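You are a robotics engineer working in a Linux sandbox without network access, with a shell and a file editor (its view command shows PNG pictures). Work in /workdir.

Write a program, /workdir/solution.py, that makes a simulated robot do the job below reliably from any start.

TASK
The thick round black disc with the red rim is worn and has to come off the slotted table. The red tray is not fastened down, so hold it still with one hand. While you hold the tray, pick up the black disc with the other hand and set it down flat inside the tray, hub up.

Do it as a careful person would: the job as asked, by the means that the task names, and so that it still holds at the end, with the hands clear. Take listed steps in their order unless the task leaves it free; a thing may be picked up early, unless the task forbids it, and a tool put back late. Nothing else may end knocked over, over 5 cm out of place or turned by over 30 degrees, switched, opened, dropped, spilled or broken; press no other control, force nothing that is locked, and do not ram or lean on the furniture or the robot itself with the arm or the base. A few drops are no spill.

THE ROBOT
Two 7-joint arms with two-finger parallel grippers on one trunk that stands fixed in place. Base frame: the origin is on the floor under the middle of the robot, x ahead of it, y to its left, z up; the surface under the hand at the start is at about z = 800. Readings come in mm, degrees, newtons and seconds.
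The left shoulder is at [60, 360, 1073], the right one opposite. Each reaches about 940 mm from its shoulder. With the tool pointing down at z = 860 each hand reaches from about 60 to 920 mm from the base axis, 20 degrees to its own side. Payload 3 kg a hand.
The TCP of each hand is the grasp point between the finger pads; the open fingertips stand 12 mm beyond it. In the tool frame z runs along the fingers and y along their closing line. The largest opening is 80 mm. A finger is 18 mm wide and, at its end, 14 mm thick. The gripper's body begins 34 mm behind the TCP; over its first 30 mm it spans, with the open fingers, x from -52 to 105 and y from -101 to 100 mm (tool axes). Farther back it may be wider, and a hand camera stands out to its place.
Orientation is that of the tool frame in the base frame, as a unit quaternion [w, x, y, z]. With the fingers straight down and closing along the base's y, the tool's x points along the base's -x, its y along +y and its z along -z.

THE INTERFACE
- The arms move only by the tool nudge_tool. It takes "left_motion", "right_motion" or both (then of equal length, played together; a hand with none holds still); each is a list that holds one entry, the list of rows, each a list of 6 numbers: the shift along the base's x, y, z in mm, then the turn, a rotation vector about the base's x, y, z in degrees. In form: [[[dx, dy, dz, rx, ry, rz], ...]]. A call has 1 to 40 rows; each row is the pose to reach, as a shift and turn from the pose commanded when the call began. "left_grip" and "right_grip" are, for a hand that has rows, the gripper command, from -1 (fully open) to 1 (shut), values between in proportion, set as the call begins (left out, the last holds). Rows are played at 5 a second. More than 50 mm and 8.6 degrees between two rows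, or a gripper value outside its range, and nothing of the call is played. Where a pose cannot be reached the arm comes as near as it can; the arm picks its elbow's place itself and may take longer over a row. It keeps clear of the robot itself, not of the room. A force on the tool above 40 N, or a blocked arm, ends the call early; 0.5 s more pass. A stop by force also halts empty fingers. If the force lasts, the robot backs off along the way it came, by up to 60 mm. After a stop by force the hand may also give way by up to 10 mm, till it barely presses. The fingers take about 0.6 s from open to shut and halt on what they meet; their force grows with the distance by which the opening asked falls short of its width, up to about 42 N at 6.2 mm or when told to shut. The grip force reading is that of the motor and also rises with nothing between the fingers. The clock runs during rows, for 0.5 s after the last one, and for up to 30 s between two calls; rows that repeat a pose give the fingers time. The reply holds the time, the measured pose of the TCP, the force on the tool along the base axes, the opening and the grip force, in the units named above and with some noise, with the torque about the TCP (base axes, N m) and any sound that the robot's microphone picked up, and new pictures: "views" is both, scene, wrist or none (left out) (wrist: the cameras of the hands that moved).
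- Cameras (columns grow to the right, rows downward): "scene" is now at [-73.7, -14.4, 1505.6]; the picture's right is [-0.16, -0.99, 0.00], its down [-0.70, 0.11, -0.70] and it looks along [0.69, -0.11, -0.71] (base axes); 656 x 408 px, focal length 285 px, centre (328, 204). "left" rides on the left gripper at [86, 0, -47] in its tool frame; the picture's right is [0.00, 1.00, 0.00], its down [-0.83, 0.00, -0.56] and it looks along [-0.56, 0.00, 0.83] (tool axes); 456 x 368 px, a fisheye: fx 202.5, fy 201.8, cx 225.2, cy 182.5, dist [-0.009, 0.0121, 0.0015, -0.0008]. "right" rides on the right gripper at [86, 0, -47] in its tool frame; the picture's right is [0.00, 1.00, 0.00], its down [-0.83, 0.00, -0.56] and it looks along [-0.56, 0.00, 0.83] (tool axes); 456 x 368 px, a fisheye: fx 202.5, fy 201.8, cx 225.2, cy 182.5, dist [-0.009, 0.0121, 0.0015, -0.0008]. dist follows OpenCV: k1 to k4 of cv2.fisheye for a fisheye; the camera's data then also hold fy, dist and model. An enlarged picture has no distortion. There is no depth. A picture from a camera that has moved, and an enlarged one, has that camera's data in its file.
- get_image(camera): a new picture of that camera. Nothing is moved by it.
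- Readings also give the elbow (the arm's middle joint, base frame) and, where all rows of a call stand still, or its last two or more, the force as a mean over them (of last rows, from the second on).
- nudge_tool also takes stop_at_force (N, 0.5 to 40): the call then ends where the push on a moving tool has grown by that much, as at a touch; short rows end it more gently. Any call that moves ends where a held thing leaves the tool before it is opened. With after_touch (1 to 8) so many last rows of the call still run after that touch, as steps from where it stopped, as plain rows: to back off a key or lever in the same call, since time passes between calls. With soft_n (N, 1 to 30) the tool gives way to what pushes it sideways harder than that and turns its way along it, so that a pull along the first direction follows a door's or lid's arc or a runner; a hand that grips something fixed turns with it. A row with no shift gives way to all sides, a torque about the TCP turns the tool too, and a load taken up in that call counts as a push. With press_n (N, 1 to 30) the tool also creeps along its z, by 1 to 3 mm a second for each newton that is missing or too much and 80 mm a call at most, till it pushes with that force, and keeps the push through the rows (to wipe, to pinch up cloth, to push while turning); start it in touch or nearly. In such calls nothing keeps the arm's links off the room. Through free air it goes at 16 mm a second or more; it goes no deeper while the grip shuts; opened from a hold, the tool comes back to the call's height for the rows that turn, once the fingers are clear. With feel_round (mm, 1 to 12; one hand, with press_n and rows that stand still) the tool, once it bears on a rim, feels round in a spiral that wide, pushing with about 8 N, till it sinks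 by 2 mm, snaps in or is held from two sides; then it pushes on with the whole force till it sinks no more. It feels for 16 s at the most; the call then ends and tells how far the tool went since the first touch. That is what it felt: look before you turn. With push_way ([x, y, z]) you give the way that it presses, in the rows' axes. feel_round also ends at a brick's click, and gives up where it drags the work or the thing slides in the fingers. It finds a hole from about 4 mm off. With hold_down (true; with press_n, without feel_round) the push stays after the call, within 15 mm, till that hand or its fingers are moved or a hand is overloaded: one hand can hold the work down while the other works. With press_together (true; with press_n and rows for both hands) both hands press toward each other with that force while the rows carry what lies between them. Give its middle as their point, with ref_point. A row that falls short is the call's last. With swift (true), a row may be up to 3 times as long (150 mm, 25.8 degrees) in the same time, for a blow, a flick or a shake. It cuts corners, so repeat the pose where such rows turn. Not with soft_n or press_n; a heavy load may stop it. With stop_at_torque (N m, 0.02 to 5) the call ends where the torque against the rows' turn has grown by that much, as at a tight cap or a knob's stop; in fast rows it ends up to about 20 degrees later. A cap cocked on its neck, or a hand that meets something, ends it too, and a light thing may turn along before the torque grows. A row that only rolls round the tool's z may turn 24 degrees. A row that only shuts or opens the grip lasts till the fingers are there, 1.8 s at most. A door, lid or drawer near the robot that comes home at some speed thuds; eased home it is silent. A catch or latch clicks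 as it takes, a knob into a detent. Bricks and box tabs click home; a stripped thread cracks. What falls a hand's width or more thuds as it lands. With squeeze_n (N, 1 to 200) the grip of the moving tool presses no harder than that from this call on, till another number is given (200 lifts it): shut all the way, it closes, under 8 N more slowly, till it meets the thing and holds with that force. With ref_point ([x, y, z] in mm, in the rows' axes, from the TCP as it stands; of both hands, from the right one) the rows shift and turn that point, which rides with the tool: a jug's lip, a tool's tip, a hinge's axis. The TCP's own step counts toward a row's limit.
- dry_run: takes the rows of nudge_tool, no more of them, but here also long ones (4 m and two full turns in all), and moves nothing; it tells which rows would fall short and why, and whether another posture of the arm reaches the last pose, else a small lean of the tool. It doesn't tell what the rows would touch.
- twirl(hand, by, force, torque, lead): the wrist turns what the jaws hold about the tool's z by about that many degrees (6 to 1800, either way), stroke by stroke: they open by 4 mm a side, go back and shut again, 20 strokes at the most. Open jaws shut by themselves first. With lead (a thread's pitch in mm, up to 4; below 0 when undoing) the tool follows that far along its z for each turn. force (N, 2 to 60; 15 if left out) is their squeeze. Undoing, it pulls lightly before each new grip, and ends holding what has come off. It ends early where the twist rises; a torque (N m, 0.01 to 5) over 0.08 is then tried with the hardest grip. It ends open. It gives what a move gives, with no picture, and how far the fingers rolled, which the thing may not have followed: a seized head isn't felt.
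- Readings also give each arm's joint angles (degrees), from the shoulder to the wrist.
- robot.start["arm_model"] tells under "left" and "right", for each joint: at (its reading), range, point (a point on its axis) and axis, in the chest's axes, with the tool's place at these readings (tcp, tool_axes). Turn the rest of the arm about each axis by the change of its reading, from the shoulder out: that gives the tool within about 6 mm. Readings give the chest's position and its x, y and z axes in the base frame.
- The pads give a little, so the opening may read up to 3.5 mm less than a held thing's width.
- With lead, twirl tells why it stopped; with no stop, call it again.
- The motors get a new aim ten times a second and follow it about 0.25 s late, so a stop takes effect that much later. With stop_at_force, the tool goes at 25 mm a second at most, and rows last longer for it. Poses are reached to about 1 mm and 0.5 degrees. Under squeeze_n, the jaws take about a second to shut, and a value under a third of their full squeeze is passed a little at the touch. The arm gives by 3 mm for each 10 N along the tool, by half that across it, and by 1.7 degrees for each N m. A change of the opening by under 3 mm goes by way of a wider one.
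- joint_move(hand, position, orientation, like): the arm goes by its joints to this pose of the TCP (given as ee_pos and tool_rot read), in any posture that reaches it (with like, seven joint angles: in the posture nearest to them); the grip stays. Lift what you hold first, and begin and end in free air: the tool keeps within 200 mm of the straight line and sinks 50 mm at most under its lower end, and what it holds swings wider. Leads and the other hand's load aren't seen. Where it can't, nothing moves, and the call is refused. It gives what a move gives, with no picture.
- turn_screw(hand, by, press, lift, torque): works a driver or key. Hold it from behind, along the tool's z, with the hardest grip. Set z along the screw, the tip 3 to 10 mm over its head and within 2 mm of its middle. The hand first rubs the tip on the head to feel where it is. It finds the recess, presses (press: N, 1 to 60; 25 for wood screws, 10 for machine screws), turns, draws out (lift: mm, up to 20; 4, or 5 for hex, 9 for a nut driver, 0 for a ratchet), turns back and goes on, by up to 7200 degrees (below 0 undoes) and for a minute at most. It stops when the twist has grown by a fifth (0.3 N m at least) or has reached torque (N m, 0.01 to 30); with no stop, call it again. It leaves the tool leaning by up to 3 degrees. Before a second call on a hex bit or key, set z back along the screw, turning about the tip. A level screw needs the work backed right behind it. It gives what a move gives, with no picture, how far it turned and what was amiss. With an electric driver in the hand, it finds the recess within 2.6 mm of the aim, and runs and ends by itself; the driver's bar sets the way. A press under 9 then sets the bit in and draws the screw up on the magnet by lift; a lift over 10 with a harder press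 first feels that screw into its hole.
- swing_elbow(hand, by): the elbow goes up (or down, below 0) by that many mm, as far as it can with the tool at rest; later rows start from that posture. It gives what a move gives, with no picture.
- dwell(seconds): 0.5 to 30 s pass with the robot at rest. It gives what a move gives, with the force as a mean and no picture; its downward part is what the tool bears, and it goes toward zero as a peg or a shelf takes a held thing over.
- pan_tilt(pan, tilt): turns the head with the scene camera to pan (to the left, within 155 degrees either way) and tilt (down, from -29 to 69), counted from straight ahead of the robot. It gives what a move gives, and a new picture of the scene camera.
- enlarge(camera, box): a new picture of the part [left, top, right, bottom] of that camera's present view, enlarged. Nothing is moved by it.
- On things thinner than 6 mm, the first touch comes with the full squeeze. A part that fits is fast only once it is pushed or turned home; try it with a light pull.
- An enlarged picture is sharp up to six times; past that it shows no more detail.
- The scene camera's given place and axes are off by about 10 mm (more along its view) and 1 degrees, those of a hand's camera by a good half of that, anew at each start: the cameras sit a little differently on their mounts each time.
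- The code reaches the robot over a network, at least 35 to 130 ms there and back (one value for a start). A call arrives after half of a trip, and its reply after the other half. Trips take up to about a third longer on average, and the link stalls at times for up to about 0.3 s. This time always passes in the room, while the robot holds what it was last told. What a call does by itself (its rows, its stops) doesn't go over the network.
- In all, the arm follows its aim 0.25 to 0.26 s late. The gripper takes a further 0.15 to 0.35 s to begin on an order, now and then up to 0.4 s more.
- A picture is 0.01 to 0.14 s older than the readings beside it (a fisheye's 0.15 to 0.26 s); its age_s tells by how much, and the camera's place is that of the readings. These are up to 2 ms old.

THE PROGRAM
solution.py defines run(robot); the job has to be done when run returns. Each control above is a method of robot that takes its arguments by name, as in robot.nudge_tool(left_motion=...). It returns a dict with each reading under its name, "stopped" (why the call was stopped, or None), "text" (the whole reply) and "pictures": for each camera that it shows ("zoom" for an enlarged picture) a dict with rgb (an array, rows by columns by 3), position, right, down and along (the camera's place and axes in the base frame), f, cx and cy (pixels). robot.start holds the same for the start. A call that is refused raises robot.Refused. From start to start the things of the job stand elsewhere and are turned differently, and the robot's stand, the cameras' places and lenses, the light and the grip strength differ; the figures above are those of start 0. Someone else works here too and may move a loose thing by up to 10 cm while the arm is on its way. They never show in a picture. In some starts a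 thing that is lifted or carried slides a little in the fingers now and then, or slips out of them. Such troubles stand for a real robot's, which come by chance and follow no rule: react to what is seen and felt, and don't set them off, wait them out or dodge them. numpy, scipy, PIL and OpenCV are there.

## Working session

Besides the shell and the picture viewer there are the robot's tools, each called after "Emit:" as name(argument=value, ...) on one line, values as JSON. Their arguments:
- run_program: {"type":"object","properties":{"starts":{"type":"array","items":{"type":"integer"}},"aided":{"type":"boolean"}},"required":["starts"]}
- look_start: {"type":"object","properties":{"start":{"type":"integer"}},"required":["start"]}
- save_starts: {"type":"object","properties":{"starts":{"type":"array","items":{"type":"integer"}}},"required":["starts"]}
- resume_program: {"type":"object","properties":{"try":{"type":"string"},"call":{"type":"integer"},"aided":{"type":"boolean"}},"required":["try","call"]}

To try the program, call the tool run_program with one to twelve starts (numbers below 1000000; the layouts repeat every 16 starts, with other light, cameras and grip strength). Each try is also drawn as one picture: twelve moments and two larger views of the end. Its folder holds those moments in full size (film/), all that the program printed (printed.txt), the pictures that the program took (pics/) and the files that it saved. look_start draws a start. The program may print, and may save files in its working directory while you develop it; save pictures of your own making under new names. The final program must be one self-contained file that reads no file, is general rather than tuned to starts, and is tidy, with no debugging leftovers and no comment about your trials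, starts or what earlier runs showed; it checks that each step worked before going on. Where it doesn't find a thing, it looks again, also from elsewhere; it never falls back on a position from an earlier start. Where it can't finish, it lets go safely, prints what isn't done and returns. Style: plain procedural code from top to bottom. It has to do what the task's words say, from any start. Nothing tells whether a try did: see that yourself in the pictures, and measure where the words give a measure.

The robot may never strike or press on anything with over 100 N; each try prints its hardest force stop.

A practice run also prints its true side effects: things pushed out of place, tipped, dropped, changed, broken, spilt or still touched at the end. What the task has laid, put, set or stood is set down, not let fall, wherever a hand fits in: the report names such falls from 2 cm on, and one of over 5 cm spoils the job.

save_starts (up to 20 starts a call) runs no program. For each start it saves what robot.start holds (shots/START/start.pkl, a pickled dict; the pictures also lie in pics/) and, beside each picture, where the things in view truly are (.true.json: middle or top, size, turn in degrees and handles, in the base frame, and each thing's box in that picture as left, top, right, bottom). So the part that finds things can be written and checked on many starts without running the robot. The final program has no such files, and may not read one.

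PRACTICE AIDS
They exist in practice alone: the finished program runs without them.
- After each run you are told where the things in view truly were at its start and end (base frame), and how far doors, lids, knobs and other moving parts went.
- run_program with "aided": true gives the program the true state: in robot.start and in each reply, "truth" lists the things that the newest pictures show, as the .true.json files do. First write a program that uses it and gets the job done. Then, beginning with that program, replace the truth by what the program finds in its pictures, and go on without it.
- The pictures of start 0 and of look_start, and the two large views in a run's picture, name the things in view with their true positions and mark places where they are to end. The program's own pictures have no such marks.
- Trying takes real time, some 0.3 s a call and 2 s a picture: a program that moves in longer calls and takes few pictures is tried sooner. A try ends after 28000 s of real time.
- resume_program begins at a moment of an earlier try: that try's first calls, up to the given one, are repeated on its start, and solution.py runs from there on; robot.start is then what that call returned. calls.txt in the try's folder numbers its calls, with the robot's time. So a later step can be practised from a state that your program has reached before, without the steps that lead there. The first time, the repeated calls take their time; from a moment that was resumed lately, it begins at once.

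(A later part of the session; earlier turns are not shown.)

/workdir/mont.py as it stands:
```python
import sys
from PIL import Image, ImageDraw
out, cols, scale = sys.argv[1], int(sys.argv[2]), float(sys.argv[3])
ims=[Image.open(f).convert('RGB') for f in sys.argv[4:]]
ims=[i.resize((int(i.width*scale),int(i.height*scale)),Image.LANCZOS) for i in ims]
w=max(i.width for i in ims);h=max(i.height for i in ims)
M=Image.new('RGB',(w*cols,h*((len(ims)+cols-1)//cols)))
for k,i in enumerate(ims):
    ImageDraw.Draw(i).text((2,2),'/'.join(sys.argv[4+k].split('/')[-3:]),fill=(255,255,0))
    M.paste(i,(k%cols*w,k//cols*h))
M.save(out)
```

View /workdir/runs/008_start0/film.png

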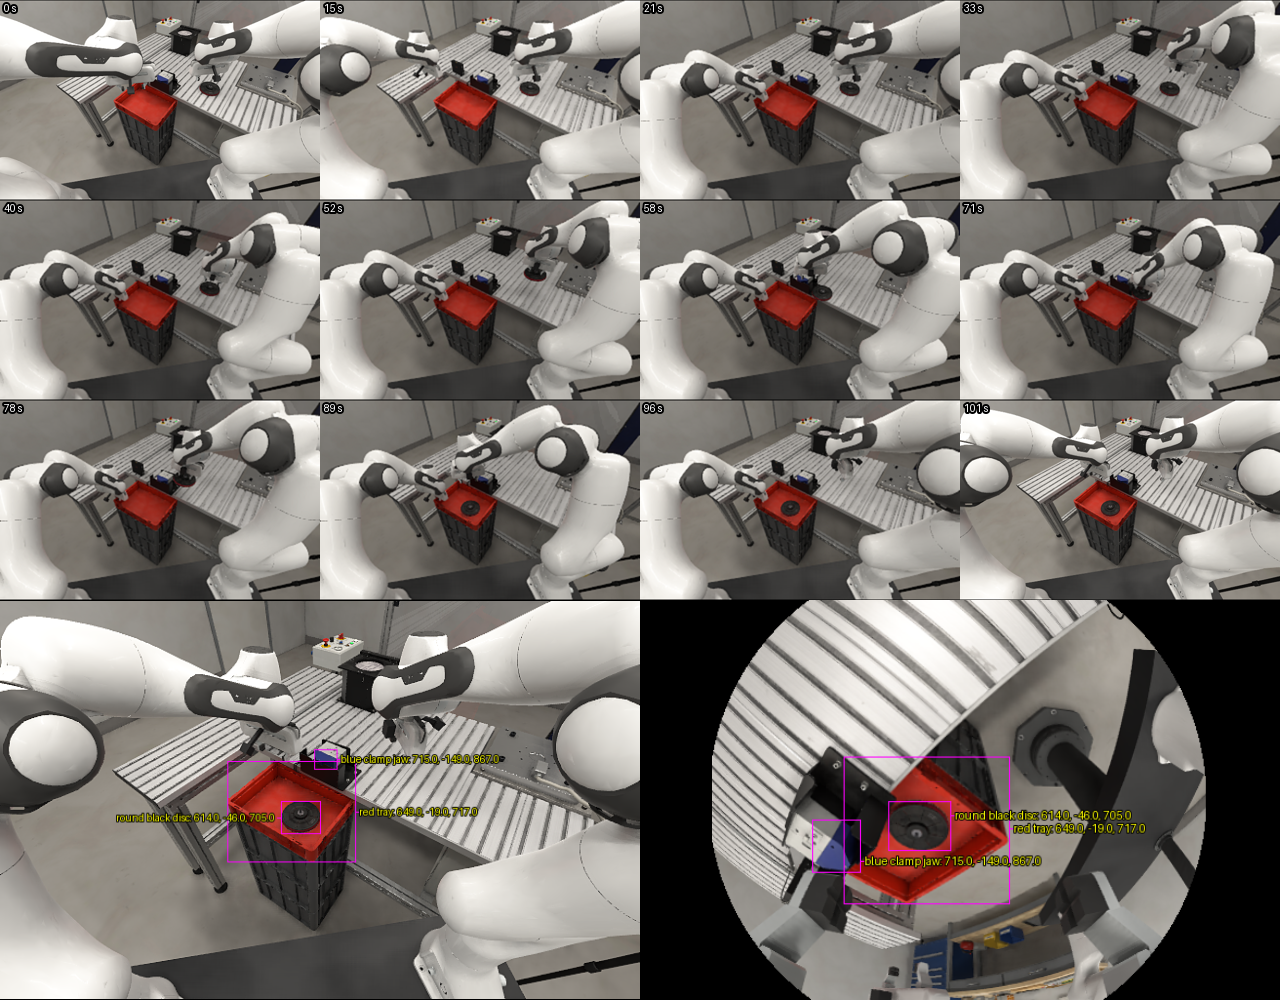

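```bash
cd /workdir; P=runs/008_start0/pics; ls $P/*_right.png; python3 mont.py pics/a.png 4 0.9 $(ls $P/*_right.png | tail -4)
```

```text
runs/008_start0/pics/000_right.png
runs/008_start0/pics/011_right.png
runs/008_start0/pics/013_right.png
runs/008_start0/pics/014_right.png
runs/008_start0/pics/017_right.png
runs/008_start0/pics/020_right.png
runs/008_start0/pics/030_right.png
runs/008_start0/pics/032_right.png
runs/008_start0/pics/035_right.png
runs/008_start0/pics/047_right.png
```

View /workdir/pics/a.png

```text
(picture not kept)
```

```bash
cd /workdir; ls; ls runs; wc -l main.py solution.py; sed -n '/^# -.* moving the disc/,$p' main.py
```

```text
devwrap.py
geo.py
lib_dev.py
main.py
mont.py
pics
runs
shots
solution.py
start0
t_coarse.py
t_dims.py
t_over.py
t_tdims.py
002_start1
003_start0
004_start0
005_start0
006_start15
007_start0
007_start1
008_start0
008_start1
  558 main.py
  588 solution.py
 1146 total
# ---------------------------------------------------------------- moving the disc

def inside(tray, disc):
    """Whether a disc with this pose lies on the tray's floor."""
    offset = disc - on_tray(tray, 0, 0, -TRAY_DEPTH)
    return abs(offset[2]) < 15 and (np.abs(tray_axes(tray) @ offset) < TRAY_HALF - 85).all()


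def find_disc(robot, now, mount, tray):
    """The disc on the table or in the tray, from where the hand is or else from the lookouts."""
    rise(robot, now, "right", CARRY_Z)
    views = [(tcp(now, "right"), None)] + [(place, (0, 0)) for place in RIGHT_LOOKOUTS]
    views.append((on_tray(tray, -70, 20, 260), (0, 0)))
    for place, angles in views:
        pic = look(robot, now, "right", place, angles)
        for level in (TABLE_Z, tray[2] - TRAY_DEPTH):
            disc = spot_disc(pic, mount, level)
            if disc is not None and (abs(disc[2] - TABLE_Z) < 45 or inside(tray, disc)):
                return disc
    return None


def grip_angles(disc, tray):
    """The (yaw, lean) pairs that reach the hub, best first.

    Upright is best, and with the camera pointing away from the clamp at the table's edge.
    """
    pairs = []
    for yaw in tray[3] + np.array([0, 45, -45, 22, -90]):
        leans = [lean for lean in range(0, 41, 5)
                 if in_reach(disc + 30 * UP, yaw, lean) and in_reach(disc + 75 * UP, yaw, lean)]
        pairs += [(yaw, lean) for lean in leans[:1]]
    return sorted(pairs, key=lambda pair: pair[1])


def calibrate_right(robot, now, disc, angles):
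    """The right camera's mount from two views of the disc on the table, or None."""
    pics, guesses = [], []
    for view in ((0, 0), angles):
        place = drawn_in(np.array([disc[0], disc[1], CARRY_Z]), *view)
        pics.append(look(robot, now, "right", place, view))
        disc = spot_disc(pics[-1], np.zeros(6), TABLE_Z)
        if disc is None:
            return None
        guesses.append(disc)
    disc, mount, marks = fit(pics, guesses, np.zeros(6), disc_outline, brightness, [30, 30, 2],
                             pose=np.array([disc[0], disc[1], TABLE_Z]))
    return (disc, mount) if all(disc_fits(mark) for mark in marks) else None


def follow_disc(pic, mount, disc):
    """The disc's pose brought up to date, or None if it is no longer about there."""
    moved, _, marks = fit([pic], [disc], mount, disc_outline, brightness, [10, 10, 3],
                          reaches=(15, 8, 5))
    return moved if disc_fits(marks[0]) else None


def grip_disc(robot, now, disc, mount, angles):
    """Take the disc by its hub. Returns "held", "blocked" or "missed"."""
    above = drawn_in(np.array([disc[0], disc[1], CARRY_Z]), *angles)
    move(robot, now, "right", above, angles, right_grip=-1)
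    if not move(robot, now, "right", disc + 75 * UP, angles, stop_at_force=4, views="wrist"):
        return "blocked"
    disc = follow_disc(now["pictures"]["right"], mount, disc)
    if disc is None:
        return "missed"
    move(robot, now, "right", disc + 62 * UP, angles)
    move(robot, now, "right", disc + 18 * UP, angles, step=3, stop_at_force=3, views="wrist")
    touch = tcp(now, "right")[2]
    disc = follow_disc(now["pictures"]["right"], mount, disc)
    if disc is None or np.linalg.norm((disc - tcp(now, "right"))[:2]) > 6:
        return "missed"
    if touch > disc[2] + DISC_BACK + 22:
        return "blocked"
    move(robot, now, "right", np.array([disc[0], disc[1], touch + 0.7]), angles)
    set_grip(robot, now, "right", 1)
    return "held" if holds(now, "right", HUB_WIDTH) else "missed"


def set_down(robot, now, spot, angles):
    """Lower the held disc till it rests with the TCP at about this spot. True if it does."""
    if not move(robot, now, "right", spot + 20 * UP, angles, stop_at_force=5) and \
            (tcp(now, "right")[2] > spot[2] + 30 or not holds(now, "right", HUB_WIDTH)):
        return False
    move(robot, now, "right", spot - 20 * UP, angles, step=3, stop_at_force=5)
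    return bool(now["stopped"]) and abs(tcp(now, "right")[2] - spot[2]) < 16


def carry_to_tray(robot, now, tray, disc, angles):
    """Lift the disc, carry it over the clamp and set it on the tray's floor, then let go.

    If no spot in the tray can be reached, the disc is put back where it lay.
    """
    start = tcp(now, "right")
    above = drawn_in(np.array([start[0], start[1], CARRY_Z]), *angles)
    move(robot, now, "right", start + 80 * UP, angles, step=15)
    if holds(now, "right", HUB_WIDTH):
        move(robot, now, "right", above, angles, step=15)
    for along, across, twist in TRAY_SPOTS:
        if not holds(now, "right", HUB_WIDTH):
            break
        turned = (tray[3] + twist, angles[1])
        spot = on_tray(tray, along, across, start[2] - disc[2] - TRAY_DEPTH)
        rise(robot, now, "right", CARRY_Z)
        if move(robot, now, "right", np.array([spot[0], spot[1], CARRY_Z]), turned, step=25) and \
                set_down(robot, now, spot, turned):
            break
    else:
        if holds(now, "right", HUB_WIDTH):
            rise(robot, now, "right", CARRY_Z)
            move(robot, now, "right", above, angles, step=25)
            set_down(robot, now, start, angles)


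def release_disc(robot, now):
    set_grip(robot, now, "right", -1)
    rise(robot, now, "right", CARRY_Z)


def move_disc(robot, now, tray):
    """Get the disc into the held tray. Returns what went wrong, or None."""
    mount, calibrated, blocked = np.zeros(6), False, 0
    for attempt in range(TRIES + 1):
        disc = find_disc(robot, now, mount, tray)
        if disc is None:
            return "no disc lying flat and hub up was found"
        if inside(tray, disc):
            return None
        if attempt == TRIES or not holds(now, "left", WALL_WIDTH):
            break
        choices = grip_angles(disc, tray)
        if not choices:
            return "the disc is out of reach"
        angles = choices[blocked % len(choices)]
        if not calibrated:
            measured = calibrate_right(robot, now, disc, angles)
            if measured is None:
                continue
            (disc, mount), calibrated = measured, True
        outcome = grip_disc(robot, now, disc, mount, angles)
        blocked += outcome == "blocked"
        if outcome == "held":
            carry_to_tray(robot, now, tray, disc, angles)
        release_disc(robot, now)
    return "the disc could not be moved into the held tray"


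def run(robot):
    now = dict(robot.start)
    held = hold_tray(robot, now)
    if held is None:
        print("Not done: the tray could not be found and held; the disc was left alone.")
        return
    tray, left_mount = held
    trouble = move_disc(robot, now, tray)
    move(robot, now, "right", np.array([520.0, -330.0, TABLE_Z + 250]), (90, 0))
    release_tray(robot, now)
    if trouble is None:
        pic = look(robot, now, "left", on_tray(tray, 0, 60, 250))
        disc = spot_disc(pic, left_mount, tray[2] - TRAY_DEPTH)
        if disc is None or not inside(tray, disc):
            trouble = "the last look did not show the disc flat in the tray"
    print(f"Not done: {trouble}." if trouble else "Done: the disc lies in the tray, hub up.")
```

Emit:
run_program(starts=[2,3,4,5,6,7], aided=true)

```text
start 2: the program ran to its end; ended at 98 s after 30 calls; force stops 0; side effects: none; picture: runs/009_start2/film.png
truly, at the start (base frame, mm): red tray middle [649.0, 52.0, 717.0], turned 137.0 degrees; round black disc middle [751.0, -409.0, 821.0], turned 24.0 degrees; red tray top [649.0, 52.0, 684.0], turned 137.0 degrees; worn sanding disc middle [751.0, -409.0, 800.0], turned 69.0 degrees; blue clamp jaw middle [715.0, -78.0, 867.0], slid to 0.0 (shut 0.0, open 5.0)
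truly, at the end (base frame, mm): red tray middle [650.0, 52.0, 717.0], turned 137.0 degrees; round black disc middle [606.0, 24.0, 705.0], turned 70.0 degrees; red tray top [650.0, 52.0, 684.0], turned 137.0 degrees; blue clamp jaw middle [715.0, -78.0, 867.0], slid to 0.0 (shut 0.0, open 5.0); grey stacking crate middle [650.0, 51.0, 570.0], turned 137.0 degrees
truly, parts that move: blue clamp jaw slides from 0 (shut) to 5 (open) mm: 0 at the start, 0 to 0 on the way, 0 at the end
] op 80.2 0.1 [([751.0, -409.0, 821.0], 0)] 
     fit disc_outline [ 751.8 -408.8  800.8]  [(60, 52, 24, 24)]
15 50.7 right [753.3, -408.6, 861.7] F [0.42, -0.25, -0.31] op 80.2 0.1 [([751.0, -409.0, 821.0], 0)] 
16 54.1 right [751.8, -409.2, 828.4] F [-0.1, 0.3, 0.8] op 80.2 0.0 [([751.0, -409.0, 820.0], 0)] ["stopped in row 14 (right hand): the force on the tool changed by as much as was asked; the commanded pose now lies on the row's line, as far along as "]
     fit disc_outline [ 751.8 -409.   801. ]  [(30, 22, 24, 20)]
17 55.4 right [751.9, -409.2, 828.5] F [0.04, 0.03, 0.36] op 80.2 0.1 [([751.0, -409.0, 821.0], 0)] 
18 57.6 right [751.9, -409.3, 828.4] F [0.04, -0.01, -0.04] op 53.8 30.5 [([751.0, -409.0, 821.0], 0)] 
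== grip_disc held
19 59.8 right [752.0, -409.1, 908.4] F [0.09, 0.0, -1.59] op 53.8 29.8 [([751.0, -409.0, 900.0], 0)] 
20 61.6 right [751.5, -409.8, 965.5] F [-0.5, 0.23, -1.4] op 53.8 29.6 [([751.0, -409.0, 957.0], 0)] 
21 66.4 right [605.3, 23.2, 964.0] F [-0.11, 0.35, -1.46] op 53.8 29.5 [([605.0, 23.0, 956.0], 0)] 
22 76.6 right [605.8, 20.8, 732.8] F [0.16, 0.23, -1.8] op 53.8 29.6 [([605.0, 21.0, 725.0], 0)] 
23 79.2 right [606.4, 22.5, 713.2] F [0.6, -0.5, 0.3] op 53.8 29.6 [([606.0, 22.0, 705.0], 0)] ["stopped in row 10 (right hand): the force on the tool changed by as much as was asked; the commanded pose now lies on the row's line, as far along as "]
== set_down True
24 81.3 right [606.4, 22.5, 713.4] F [0.0, -0.43, 0.29] op 79.8 0.0 [([606.0, 24.0, 705.0], 0)] 
25 84.5 right [606.5, 22.6, 963.2] F [-0.18, -0.04, 0.31] op 79.9 0.0 [([606.0, 24.0, 705.0], 0)] 
26 85.7 right [606.4, 22.5, 964.4] F [0.31, -0.35, 0.44] op 79.9 0.0 [([606.0, 24.0, 705.0], 0)] 
     fit disc_outline [426.8 -21.7 824.1]  [(51, 12, 24, 2)]
     fit disc_outline [435.6  65.  827.9]  [(52, 16, 24, 2)]
     fit disc_outline [ 699.5 -102.8  817.4]  [(50, 9, 24, 9)]
     fit disc_outline [606.5  25.2 683.1]  [(72, 72, 24, 24)]
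== find_disc [606.5  25.2 683.1]
27 89.9 right [519.8, -329.8, 1050.2] F [-0.17, -0.45, -0.02] op 79.9 0.0 [([606.0, 24.0, 705.0], 0)] 
28 92.5 left [704.9, 259.9, 745.0] F [0.05, -0.05, -0.03] op 79.9 0.1 [([650.0, 52.0, 717.0], 0)] 
29 95.7 left [704.3, 261.0, 1000.7] F [-0.06, 0.19, -0.13] op 79.9 0.0 [([650.0, 52.0, 717.0], 0)] 
30 97.9 left [604.3, 94.9, 1003.3] F [0.17, -0.26, 0.04] op 79.9 0.1 [([650.0, 52.0, 717.0], 0)] 
     fit disc_outline [605.3  22.8 683.1]  [(72, 72, 24, 24)]
Done: the disc lies in the tray, hub up.

start 3: the program ran to its end; ended at 195 s after 80 calls; force stops 0; side effects: none; picture: runs/009_start3/film.png
truly, at the start (base frame, mm): red tray middle [614.0, 16.0, 717.0], turned 137.0 degrees; round black disc middle [820.0, -262.0, 821.0], turned -30.0 degrees; red tray top [614.0, 16.0, 684.0], turned 137.0 degrees; blue clamp jaw middle [679.0, -113.0, 867.0], slid to 0.0 (shut 0.0, open 5.0)
truly, at the end (base frame, mm): red tray middle [615.0, 18.0, 717.0], turned 137.0 degrees; round black disc middle [575.0, -13.0, 705.0], turned 14.0 degrees; red tray top [615.0, 18.0, 684.0], turned 137.0 degrees; blue clamp jaw middle [679.0, -113.0, 867.0], slid to 0.0 (shut 0.0, open 5.0); grey stacking crate middle [615.0, 16.0, 570.0], turned 137.0 degrees
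truly, parts that move: blue clamp jaw slides from 0 (shut) to 5 (open) mm: 0 at the start, 0 to 0 on the way, 0 at the end; magazine lid turns from 0 (shut) to 97 (open) degrees: -0 at the start, -0 to -0 on the way, -0 at the end
0, 821.0], 0)] 
     fit disc_outline [ 814.2 -252.6  800.4]  [(60, 44, 24, 24)]
65 149.1 right [815.4, -253.1, 863.0] F [0.04, 0.18, -0.13] op 79.7 0.2 [([815.0, -254.0, 821.0], 0)] 
66 152.4 right [814.0, -253.0, 828.6] F [-0.1, 1.3, 0.1] op 79.7 0.0 [([816.0, -254.0, 821.0], 0)] ["stopped in row 14 (right hand): the force on the tool changed by as much as was asked; the commanded pose now lies on the row's line, as far along as "]
     fit disc_outline [ 814.8 -252.8  800.3]  [(28, 22, 24, 21)]
67 153.6 right [814.9, -252.7, 828.7] F [-0.11, 0.13, 0.33] op 79.7 0.0 [([816.0, -254.0, 821.0], 0)] 
68 155.8 right [814.9, -253.1, 828.7] F [0.0, 0.0, -0.04] op 52.9 38.4 [([815.0, -254.0, 821.0], 0)] 
== grip_disc held
69 157.9 right [814.9, -252.6, 908.7] F [-0.21, 0.0, -1.41] op 52.9 38.0 [([815.0, -253.0, 901.0], 0)] 
70 159.7 right [815.1, -253.0, 964.9] F [-0.16, 0.06, -1.14] op 52.9 37.7 [([816.0, -254.0, 957.0], 0)] 
71 163.4 right [574.0, -14.6, 965.6] F [-0.18, 0.27, -1.7] op 52.9 38.1 [([575.0, -15.0, 958.0], 0)] 
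72 173.8 right [574.4, -14.0, 731.4] F [0.02, 0.34, -1.78] op 52.9 38.2 [([575.0, -14.0, 723.0], 0)] 
73 176.1 right [574.9, -13.3, 713.3] F [-0.4, -0.2, 0.1] op 52.9 38.1 [([575.0, -13.0, 705.0], 0)] ["stopped in row 9 (right hand): the force on the tool changed by as much as was asked; the commanded pose now lies on the row's line, as far along as t"]
== set_down True
74 178.6 right [574.9, -13.4, 713.3] F [-0.05, -0.08, -0.05] op 80.0 0.0 [([575.0, -13.0, 705.0], 0)] 
75 181.8 right [573.4, -13.6, 964.5] F [-0.43, -0.05, 0.09] op 80.0 0.0 [([575.0, -13.0, 705.0], 0)] 
76 182.9 right [573.4, -13.6, 964.4] F [0.1, 0.25, -0.12] op 80.0 0.2 [([575.0, -13.0, 705.0], 0)] 
     fit disc_outline [384.6  32.1 807.3]  [(53, 17, 24, 1)]
     fit disc_outline [349.5 -41.3 789.1]  [(63, 11, 24, 0)]
     fit disc_outline [ 690.3 -146.4  829.7]  [(37, 19, 14, 0)]
     fit disc_outline [575.  -12.1 684.5]  [(72, 72, 24, 24)]
== find_disc [575.  -12.1 684.5]
77 186.9 right [520.7, -329.4, 1050.2] F [0.07, -0.31, 0.34] op 80.0 0.2 [([575.0, -13.0, 705.0], 0)] 
78 189.5 left [671.4, 224.8, 744.4] F [0.01, 0.06, -0.09] op 79.0 0.0 [([615.0, 18.0, 717.0], 0)] 
79 192.6 left [670.9, 224.6, 999.6] F [-0.31, 0.15, 0.46] op 79.0 0.1 [([615.0, 18.0, 717.0], 0)] 
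80 194.8 left [572.7, 57.2, 1001.8] F [-0.31, -0.45, 0.34] op 79.0 0.1 [([615.0, 18.0, 717.0], 0)] 
     fit disc_outline [576.7 -14.3 681.5]  [(72, 72, 24, 24)]
Done: the disc lies in the tray, hub up.

start 4: the program ran to its end; ended at 85 s after 28 calls; force stops 0; side effects: none; picture: runs/009_start4/film.png
truly, at the start (base frame, mm): red tray middle [614.0, 87.0, 717.0], turned 137.0 degrees; round black disc middle [723.0, -257.0, 821.0], turned -29.0 degrees; red tray top [614.0, 87.0, 684.0], turned 137.0 degrees; blue clamp jaw middle [679.0, -43.0, 867.0], slid to 0.0 (shut 0.0, open 5.0); worn sanding disc middle [723.0, -257.0, 800.0], turned 16.0 degrees
truly, at the end (base frame, mm): red tray middle [614.0, 88.0, 717.0], turned 137.0 degrees; round black disc middle [571.0, 57.0, 705.0], turned 15.0 degrees; red tray top [614.0, 88.0, 684.0], turned 137.0 degrees; blue clamp jaw middle [679.0, -43.0, 867.0], slid to 0.0 (shut 0.0, open 5.0); grey stacking crate middle [614.0, 87.0, 570.0], turned 137.0 degrees
truly, parts that move: blue clamp jaw slides from 0 (shut) to 5 (open) mm: 0 at the start, 0 to 0 on the way, 0 at the end
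80.2 0.1 [([723.0, -257.0, 821.0], 0)] 
     fit disc_outline [ 721.9 -258.4  800.1]  [(59, 50, 24, 24)]
13 39.0 right [721.6, -258.6, 862.2] F [0.06, 0.06, -0.76] op 80.2 0.0 [([723.0, -257.0, 821.0], 0)] 
14 42.2 right [722.8, -256.1, 828.5] F [-0.1, 1.0, 0.6] op 80.2 0.1 [([723.0, -257.0, 821.0], 0)] ["stopped in row 13 (right hand): the force on the tool changed by as much as was asked; the commanded pose now lies on the row's line, as far along as "]
     fit disc_outline [ 721.8 -258.3  799.9]  [(28, 24, 24, 21)]
15 43.5 right [721.8, -258.9, 828.6] F [-0.03, -0.14, 0.32] op 80.2 0.0 [([723.0, -258.0, 821.0], 0)] 
16 45.9 right [721.7, -259.2, 828.9] F [-0.11, -0.15, 0.19] op 53.1 24.9 [([722.0, -259.0, 821.0], 0)] 
== grip_disc held
17 48.1 right [721.4, -259.7, 908.7] F [-0.05, -0.06, -0.76] op 53.1 24.8 [([721.0, -259.0, 900.0], 0)] 
18 50.0 right [721.5, -259.1, 963.7] F [-0.14, -0.03, -1.56] op 53.1 24.7 [([721.0, -259.0, 955.0], 0)] 
19 53.8 right [570.8, 58.2, 967.8] F [-0.06, 0.37, -1.11] op 53.1 25.4 [([571.0, 58.0, 959.0], 0)] 
20 64.3 right [573.1, 56.6, 728.7] F [0.43, -0.25, -1.31] op 53.1 25.1 [([573.0, 56.0, 720.0], 0)] 
21 66.5 right [572.6, 57.6, 713.4] F [0.9, -0.1, 0.3] op 53.1 25.5 [([572.0, 58.0, 705.0], 0)] ["stopped in row 8 (right hand): the force on the tool changed by as much as was asked; the commanded pose now lies on the row's line, as far along as t"]
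== set_down True
22 68.7 right [571.4, 56.6, 713.5] F [0.13, 0.11, -0.1] op 80.2 0.1 [([571.0, 57.0, 705.0], 0)] 
23 71.9 right [571.0, 55.8, 963.5] F [-0.05, -0.28, 0.28] op 80.2 0.1 [([571.0, 57.0, 705.0], 0)] 
24 73.2 right [571.6, 56.5, 963.8] F [0.2, -0.26, -0.19] op 80.2 0.1 [([571.0, 57.0, 705.0], 0)] 
     fit disc_outline [385.5  -4.4 806.4]  [(51, 13, 24, 2)]
     fit disc_outline [395.6  75.9 813.6]  [(57, 13, 24, 3)]
     fit disc_outline [689.5 -84.  811.7]  [(39, 13, 18, 0)]
     fit disc_outline [571.   55.4 684.1]  [(72, 71, 24, 24)]
== find_disc [571.   55.4 684.1]
25 77.2 right [520.3, -328.4, 1050.6] F [-0.17, -0.25, 0.03] op 80.2 0.1 [([571.0, 57.0, 705.0], 0)] 
26 79.8 left [669.7, 295.6, 742.2] F [-0.03, -0.02, -0.01] op 79.7 0.0 [([614.0, 88.0, 717.0], 0)] 
27 83.0 left [669.3, 294.2, 999.6] F [0.04, 0.1, 0.19] op 79.7 0.0 [([614.0, 88.0, 717.0], 0)] 
28 85.2 left [571.8, 129.5, 1003.4] F [-0.21, -0.17, 0.35] op 79.7 0.0 [([614.0, 88.0, 717.0], 0)] 
     fit disc_outline [571.6  56.9 679. ]  [(72, 72, 24, 24)]
Done: the disc lies in the tray, hub up.

start 5: the program ran to its end; ended at 103 s after 31 calls; force stops 0; side effects: none; picture: runs/009_start5/film.png
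truly, at the start (base frame, mm): red tray middle [578.0, 52.0, 717.0], turned 137.0 degrees; round black disc middle [821.0, -545.0, 821.0], turned -1.0 degrees; red tray top [578.0, 52.0, 684.0], turned 137.0 degrees; blue clamp jaw middle [644.0, -78.0, 867.0], slid to 0.0 (shut 0.0, open 5.0); worn sanding disc middle [821.0, -545.0, 800.0], turned 44.0 degrees
truly, at the end (base frame, mm): red tray middle [578.0, 51.0, 717.0], turned 137.0 degrees; round black disc middle [536.0, 23.0, 705.0], turned 44.0 degrees; red tray top [578.0, 51.0, 684.0], turned 137.0 degrees; blue clamp jaw middle [644.0, -78.0, 867.0], slid to 0.0 (shut 0.0, open 5.0); grey stacking crate middle [579.0, 51.0, 570.0], turned 137.0 degrees
truly, parts that move: blue clamp jaw slides from 0 (shut) to 5 (open) mm: 0 at the start, 0 to 0 on the way, 0 at the end; magazine lid turns from 0 (shut) to 97 (open) degrees: -0 at the start, -0 to -0 on the way, -0 at the end
p 80.2 0.0 [([821.0, -545.0, 821.0], 0)] 
     fit disc_outline [ 822.  -544.7  799.8]  [(61, 51, 24, 22)]
16 54.7 right [821.5, -544.7, 861.0] F [0.02, -0.24, -0.16] op 80.2 0.1 [([821.0, -545.0, 821.0], 0)] 
17 58.0 right [822.8, -543.7, 828.4] F [0.0, 0.0, 0.3] op 80.2 0.1 [([821.0, -545.0, 820.0], 0)] ["stopped in row 13 (right hand): the force on the tool changed by as much as was asked; the commanded pose now lies on the row's line, as far along as "]
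     fit disc_outline [ 821.6 -544.6  799.7]  [(33, 24, 21, 19)]
18 59.2 right [821.0, -543.9, 829.6] F [-0.23, -0.08, -0.03] op 80.2 0.1 [([821.0, -545.0, 821.0], 0)] 
19 61.4 right [821.0, -544.0, 829.5] F [-0.12, 0.12, -0.22] op 53.4 44.3 [([822.0, -545.0, 821.0], 0)] 
== grip_disc held
20 63.6 right [821.8, -544.5, 908.5] F [-0.18, 0.12, -1.36] op 53.4 44.4 [([822.0, -545.0, 900.0], 1)] 
21 65.4 right [820.7, -544.7, 965.5] F [-0.25, 0.12, -1.16] op 53.4 44.0 [([821.0, -545.0, 957.0], 1)] 
22 71.5 right [534.9, 19.8, 964.6] F [-0.13, -0.22, -1.27] op 53.4 43.6 [([536.0, 20.0, 956.0], 0)] 
23 81.7 right [534.6, 20.5, 735.8] F [0.48, 0.16, -1.79] op 53.4 43.9 [([535.0, 21.0, 727.0], 0)] 
24 84.1 right [534.9, 21.5, 713.9] F [-0.1, 0.1, -0.1] op 53.4 43.7 [([536.0, 22.0, 705.0], 0)] ["stopped in row 9 (right hand): the force on the tool changed by as much as was asked; the commanded pose now lies on the row's line, as far along as t"]
== set_down True
25 86.7 right [535.0, 22.6, 714.1] F [0.04, 0.06, 0.02] op 80.1 0.0 [([536.0, 23.0, 705.0], 0)] 
26 89.8 right [535.5, 22.5, 965.9] F [-0.27, -0.18, 0.45] op 80.1 0.2 [([536.0, 23.0, 705.0], 0)] 
27 91.0 right [535.5, 22.6, 965.8] F [-0.14, -0.08, 0.19] op 80.1 0.1 [([536.0, 23.0, 705.0], 0)] 
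     fit disc_outline [361.6  63.6 799. ]  [(59, 16, 24, 0)]
     fit disc_outline [370.9 -13.6 804.9]  [(59, 18, 24, 2)]
     fit disc_outline [665.6 -89.6 855.2]  [(28, 13, 0, 0)]
     fit disc_outline [537.5  24.5 683.4]  [(72, 70, 24, 24)]
== find_disc [537.5  24.5 683.4]
28 95.2 right [520.7, -330.7, 1050.4] F [-0.1, -0.56, -0.1] op 80.1 0.0 [([536.0, 23.0, 705.0], 0)] 
29 97.8 left [632.2, 259.8, 745.8] F [0.03, -0.06, 0.18] op 80.3 0.0 [([578.0, 51.0, 717.0], 0)] 
30 101.0 left [632.3, 259.5, 999.1] F [-0.3, 0.16, 0.3] op 80.3 0.1 [([578.0, 51.0, 717.0], 0)] 
31 103.1 left [533.1, 90.8, 1005.1] F [-0.45, -0.14, 0.04] op 80.3 0.1 [([578.0, 51.0, 717.0], 0)] 
     fit disc_outline [536.1  21.  681.8]  [(72, 72, 24, 24)]
Done: the disc lies in the tray, hub up.

start 6: the program ran to its end; ended at 85 s after 28 calls; force stops 0; side effects: none; picture: runs/009_start6/film.png
truly, at the start (base frame, mm): red tray middle [578.0, 52.0, 717.0], turned 137.0 degrees; round black disc middle [805.0, -324.0, 821.0], turned -115.0 degrees; red tray top [578.0, 52.0, 684.0], turned 137.0 degrees; blue clamp jaw middle [644.0, -78.0, 867.0], slid to 0.0 (shut 0.0, open 5.0)
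truly, at the end (base frame, mm): red tray middle [579.0, 53.0, 717.0], turned 137.0 degrees; round black disc middle [537.0, 21.0, 705.0], turned -70.0 degrees; red tray top [579.0, 53.0, 684.0], turned 137.0 degrees; blue clamp jaw middle [644.0, -78.0, 867.0], slid to 0.0 (shut 0.0, open 5.0); grey stacking crate middle [579.0, 51.0, 570.0], turned 137.0 degrees
truly, parts that move: blue clamp jaw slides from 0 (shut) to 5 (open) mm: 0 at the start, 0 to 0 on the way, 0 at the end; magazine lid turns from 0 (shut) to 97 (open) degrees: -0 at the start, -0 to -0 on the way, -0 at the end
.0 [([805.0, -324.0, 821.0], 0)] 
     fit disc_outline [ 803.2 -324.6  801.1]  [(56, 48, 24, 24)]
13 39.0 right [802.5, -324.9, 862.9] F [0.4, 0.15, -0.36] op 80.1 0.0 [([805.0, -324.0, 821.0], 0)] 
14 42.4 right [804.0, -324.9, 828.3] F [-0.2, 0.1, 0.0] op 80.1 0.1 [([805.0, -324.0, 820.0], 0)] ["stopped in row 14 (right hand): the force on the tool changed by as much as was asked; the commanded pose now lies on the row's line, as far along as "]
     fit disc_outline [ 803.4 -324.6  801.1]  [(25, 21, 20, 20)]
15 43.6 right [802.6, -324.8, 828.6] F [-0.02, 0.15, 0.51] op 80.1 0.0 [([804.0, -324.0, 821.0], 0)] 
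16 45.7 right [802.6, -324.6, 828.6] F [-0.01, -0.02, 0.07] op 53.7 29.8 [([803.0, -325.0, 821.0], 0)] 
== grip_disc held
17 47.9 right [803.7, -324.4, 909.3] F [-0.36, 0.32, -1.21] op 53.7 30.0 [([804.0, -325.0, 901.0], 0)] 
18 49.6 right [802.3, -324.9, 965.0] F [-0.11, 0.05, -1.12] op 53.7 30.4 [([803.0, -326.0, 957.0], 0)] 
19 54.2 right [535.5, 22.9, 965.2] F [-0.44, 0.25, -1.34] op 53.7 29.8 [([536.0, 23.0, 957.0], 0)] 
20 64.5 right [536.3, 21.9, 729.6] F [-0.27, -0.31, -1.61] op 53.7 29.8 [([537.0, 22.0, 721.0], 0)] 
21 66.6 right [536.5, 21.0, 713.2] F [-0.2, 0.1, -0.4] op 53.7 30.3 [([537.0, 21.0, 705.0], 0)] ["stopped in row 7 (right hand): the force on the tool changed by as much as was asked; the commanded pose now lies on the row's line, as far along as t"]
== set_down True
22 68.7 right [536.4, 21.0, 713.2] F [-0.01, 0.08, 0.08] op 79.5 0.1 [([537.0, 21.0, 705.0], 0)] 
23 71.9 right [536.3, 21.5, 965.3] F [-0.32, -0.36, 0.37] op 79.5 0.0 [([537.0, 21.0, 705.0], 0)] 
24 73.0 right [536.4, 21.6, 965.2] F [0.21, 0.07, -0.19] op 79.5 0.2 [([537.0, 21.0, 705.0], 0)] 
     fit disc_outline [362.1 -27.1 799.2]  [(57, 15, 24, 0)]
     fit disc_outline [351.   47.9 793.4]  [(57, 17, 24, 0)]
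     fit disc_outline [ 655.8 -118.7  811.9]  [(44, 14, 24, 0)]
     fit disc_outline [537.2  20.8 684.8]  [(72, 72, 24, 24)]
== find_disc [537.2  20.8 684.8]
25 77.2 right [520.4, -329.7, 1050.4] F [-0.07, -0.65, -0.18] op 79.5 0.0 [([537.0, 21.0, 705.0], 0)] 
26 79.9 left [635.4, 260.1, 742.8] F [0.05, -0.03, -0.15] op 80.1 0.2 [([579.0, 53.0, 717.0], 0)] 
27 83.1 left [635.3, 260.6, 1000.0] F [-0.14, -0.08, 0.57] op 80.1 0.0 [([579.0, 53.0, 717.0], 0)] 
28 85.3 left [534.0, 92.4, 1002.1] F [-0.33, -0.39, -0.33] op 80.1 0.1 [([579.0, 53.0, 717.0], 0)] 
     fit disc_outline [538.3  21.1 681.2]  [(72, 72, 24, 24)]
Done: the disc lies in the tray, hub up.

start 7: the program ran to its end; ended at 99 s after 30 calls; force stops 0; side effects: none; picture: runs/009_start7/film.png
truly, at the start (base frame, mm): red tray middle [614.0, 16.0, 717.0], turned 137.0 degrees; round black disc middle [806.0, -447.0, 821.0], turned -32.0 degrees; red tray top [614.0, 16.0, 684.0], turned 137.0 degrees; blue clamp jaw middle [679.0, -113.0, 867.0], slid to 0.0 (shut 0.0, open 5.0); worn sanding disc middle [806.0, -447.0, 800.0], turned 13.0 degrees
truly, at the end (base frame, mm): red tray middle [614.0, 16.0, 717.0], turned 137.0 degrees; round black disc middle [571.0, -12.0, 705.0], turned 14.0 degrees; red tray top [614.0, 16.0, 684.0], turned 137.0 degrees; blue clamp jaw middle [679.0, -113.0, 867.0], slid to 0.0 (shut 0.0, open 5.0); grey stacking crate middle [614.0, 16.0, 570.0], turned 137.0 degrees
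truly, parts that move: blue clamp jaw slides from 0 (shut) to 5 (open) mm: 0 at the start, 0 to 0 on the way, 0 at the end; magazine lid turns from 0 (shut) to 97 (open) degrees: -0 at the start, -0 to -0 on the way, -0 at the end
[806.0, -447.0, 821.0], 0)] 
     fit disc_outline [ 806.3 -445.9  800.1]  [(62, 53, 24, 23)]
15 52.6 right [806.6, -447.2, 862.0] F [-0.17, -0.11, -0.04] op 80.1 0.1 [([806.0, -447.0, 821.0], 0)] 
16 55.8 right [807.1, -446.1, 828.6] F [0.7, -0.1, 0.6] op 80.1 0.1 [([806.0, -447.0, 820.0], 0)] ["stopped in row 13 (right hand): the force on the tool changed by as much as was asked; the commanded pose now lies on the row's line, as far along as "]
     fit disc_outline [ 806.7 -446.1  800.2]  [(43, 36, 24, 21)]
17 57.0 right [807.1, -446.2, 828.7] F [-0.2, 0.03, 0.73] op 80.1 0.1 [([806.0, -447.0, 821.0], 0)] 
18 59.2 right [807.1, -446.2, 828.7] F [0.14, -0.05, 0.05] op 52.7 44.5 [([807.0, -446.0, 821.0], 0)] 
== grip_disc held
19 61.4 right [806.1, -445.4, 909.1] F [0.15, -0.43, -1.69] op 52.7 44.1 [([806.0, -445.0, 901.0], 0)] 
20 63.2 right [807.5, -447.8, 965.4] F [0.32, 0.06, -1.01] op 52.7 44.2 [([808.0, -448.0, 957.0], 1)] 
21 68.1 right [570.9, -14.7, 963.1] F [-0.35, 0.13, -1.73] op 52.7 44.1 [([571.0, -15.0, 955.0], 0)] 
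22 78.3 right [570.2, -12.4, 736.5] F [0.07, -0.01, -1.34] op 52.7 44.0 [([570.0, -13.0, 728.0], 1)] 
23 80.9 right [570.7, -12.1, 713.2] F [0.3, 0.4, 1.0] op 52.7 44.2 [([571.0, -12.0, 705.0], 0)] ["stopped in row 10 (right hand): the force on the tool changed by as much as was asked; the commanded pose now lies on the row's line, as far along as "]
== set_down True
24 83.1 right [570.7, -12.1, 713.2] F [-0.07, 0.1, 0.0] op 79.8 0.0 [([571.0, -12.0, 705.0], 0)] 
25 86.2 right [569.8, -11.1, 964.3] F [-0.23, -0.12, 0.25] op 79.8 0.1 [([571.0, -12.0, 705.0], 0)] 
26 87.4 right [569.8, -11.1, 964.2] F [-0.27, -0.36, 0.15] op 79.8 0.2 [([571.0, -12.0, 705.0], 0)] 
     fit disc_outline [394.6  36.7 816.1]  [(53, 17, 24, 0)]
     fit disc_outline [340.5 -33.5 785.7]  [(67, 14, 24, 0)]
     fit disc_outline [ 663.1 -139.2  818.8]  [(57, 17, 24, 3)]
     fit disc_outline [570.9 -10.8 683.4]  [(72, 72, 24, 24)]
== find_disc [570.9 -10.8 683.4]
27 91.5 right [519.4, -332.4, 1049.8] F [-0.15, -0.41, -0.01] op 79.8 0.1 [([571.0, -12.0, 705.0], 0)] 
28 93.9 left [667.6, 224.6, 746.9] F [0.03, 0.01, -0.16] op 80.2 0.2 [([614.0, 16.0, 717.0], 0)] 
29 97.1 left [667.6, 226.1, 1000.1] F [-0.53, 0.1, 0.39] op 80.2 0.0 [([614.0, 16.0, 717.0], 0)] 
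30 99.2 left [569.1, 55.8, 1004.0] F [-0.33, -0.39, 0.09] op 80.2 0.2 [([614.0, 16.0, 717.0], 0)] 
     fit disc_outline [571.3 -13.6 680.7]  [(72, 72, 24, 24)]
Done: the disc lies in the tray, hub up.
```

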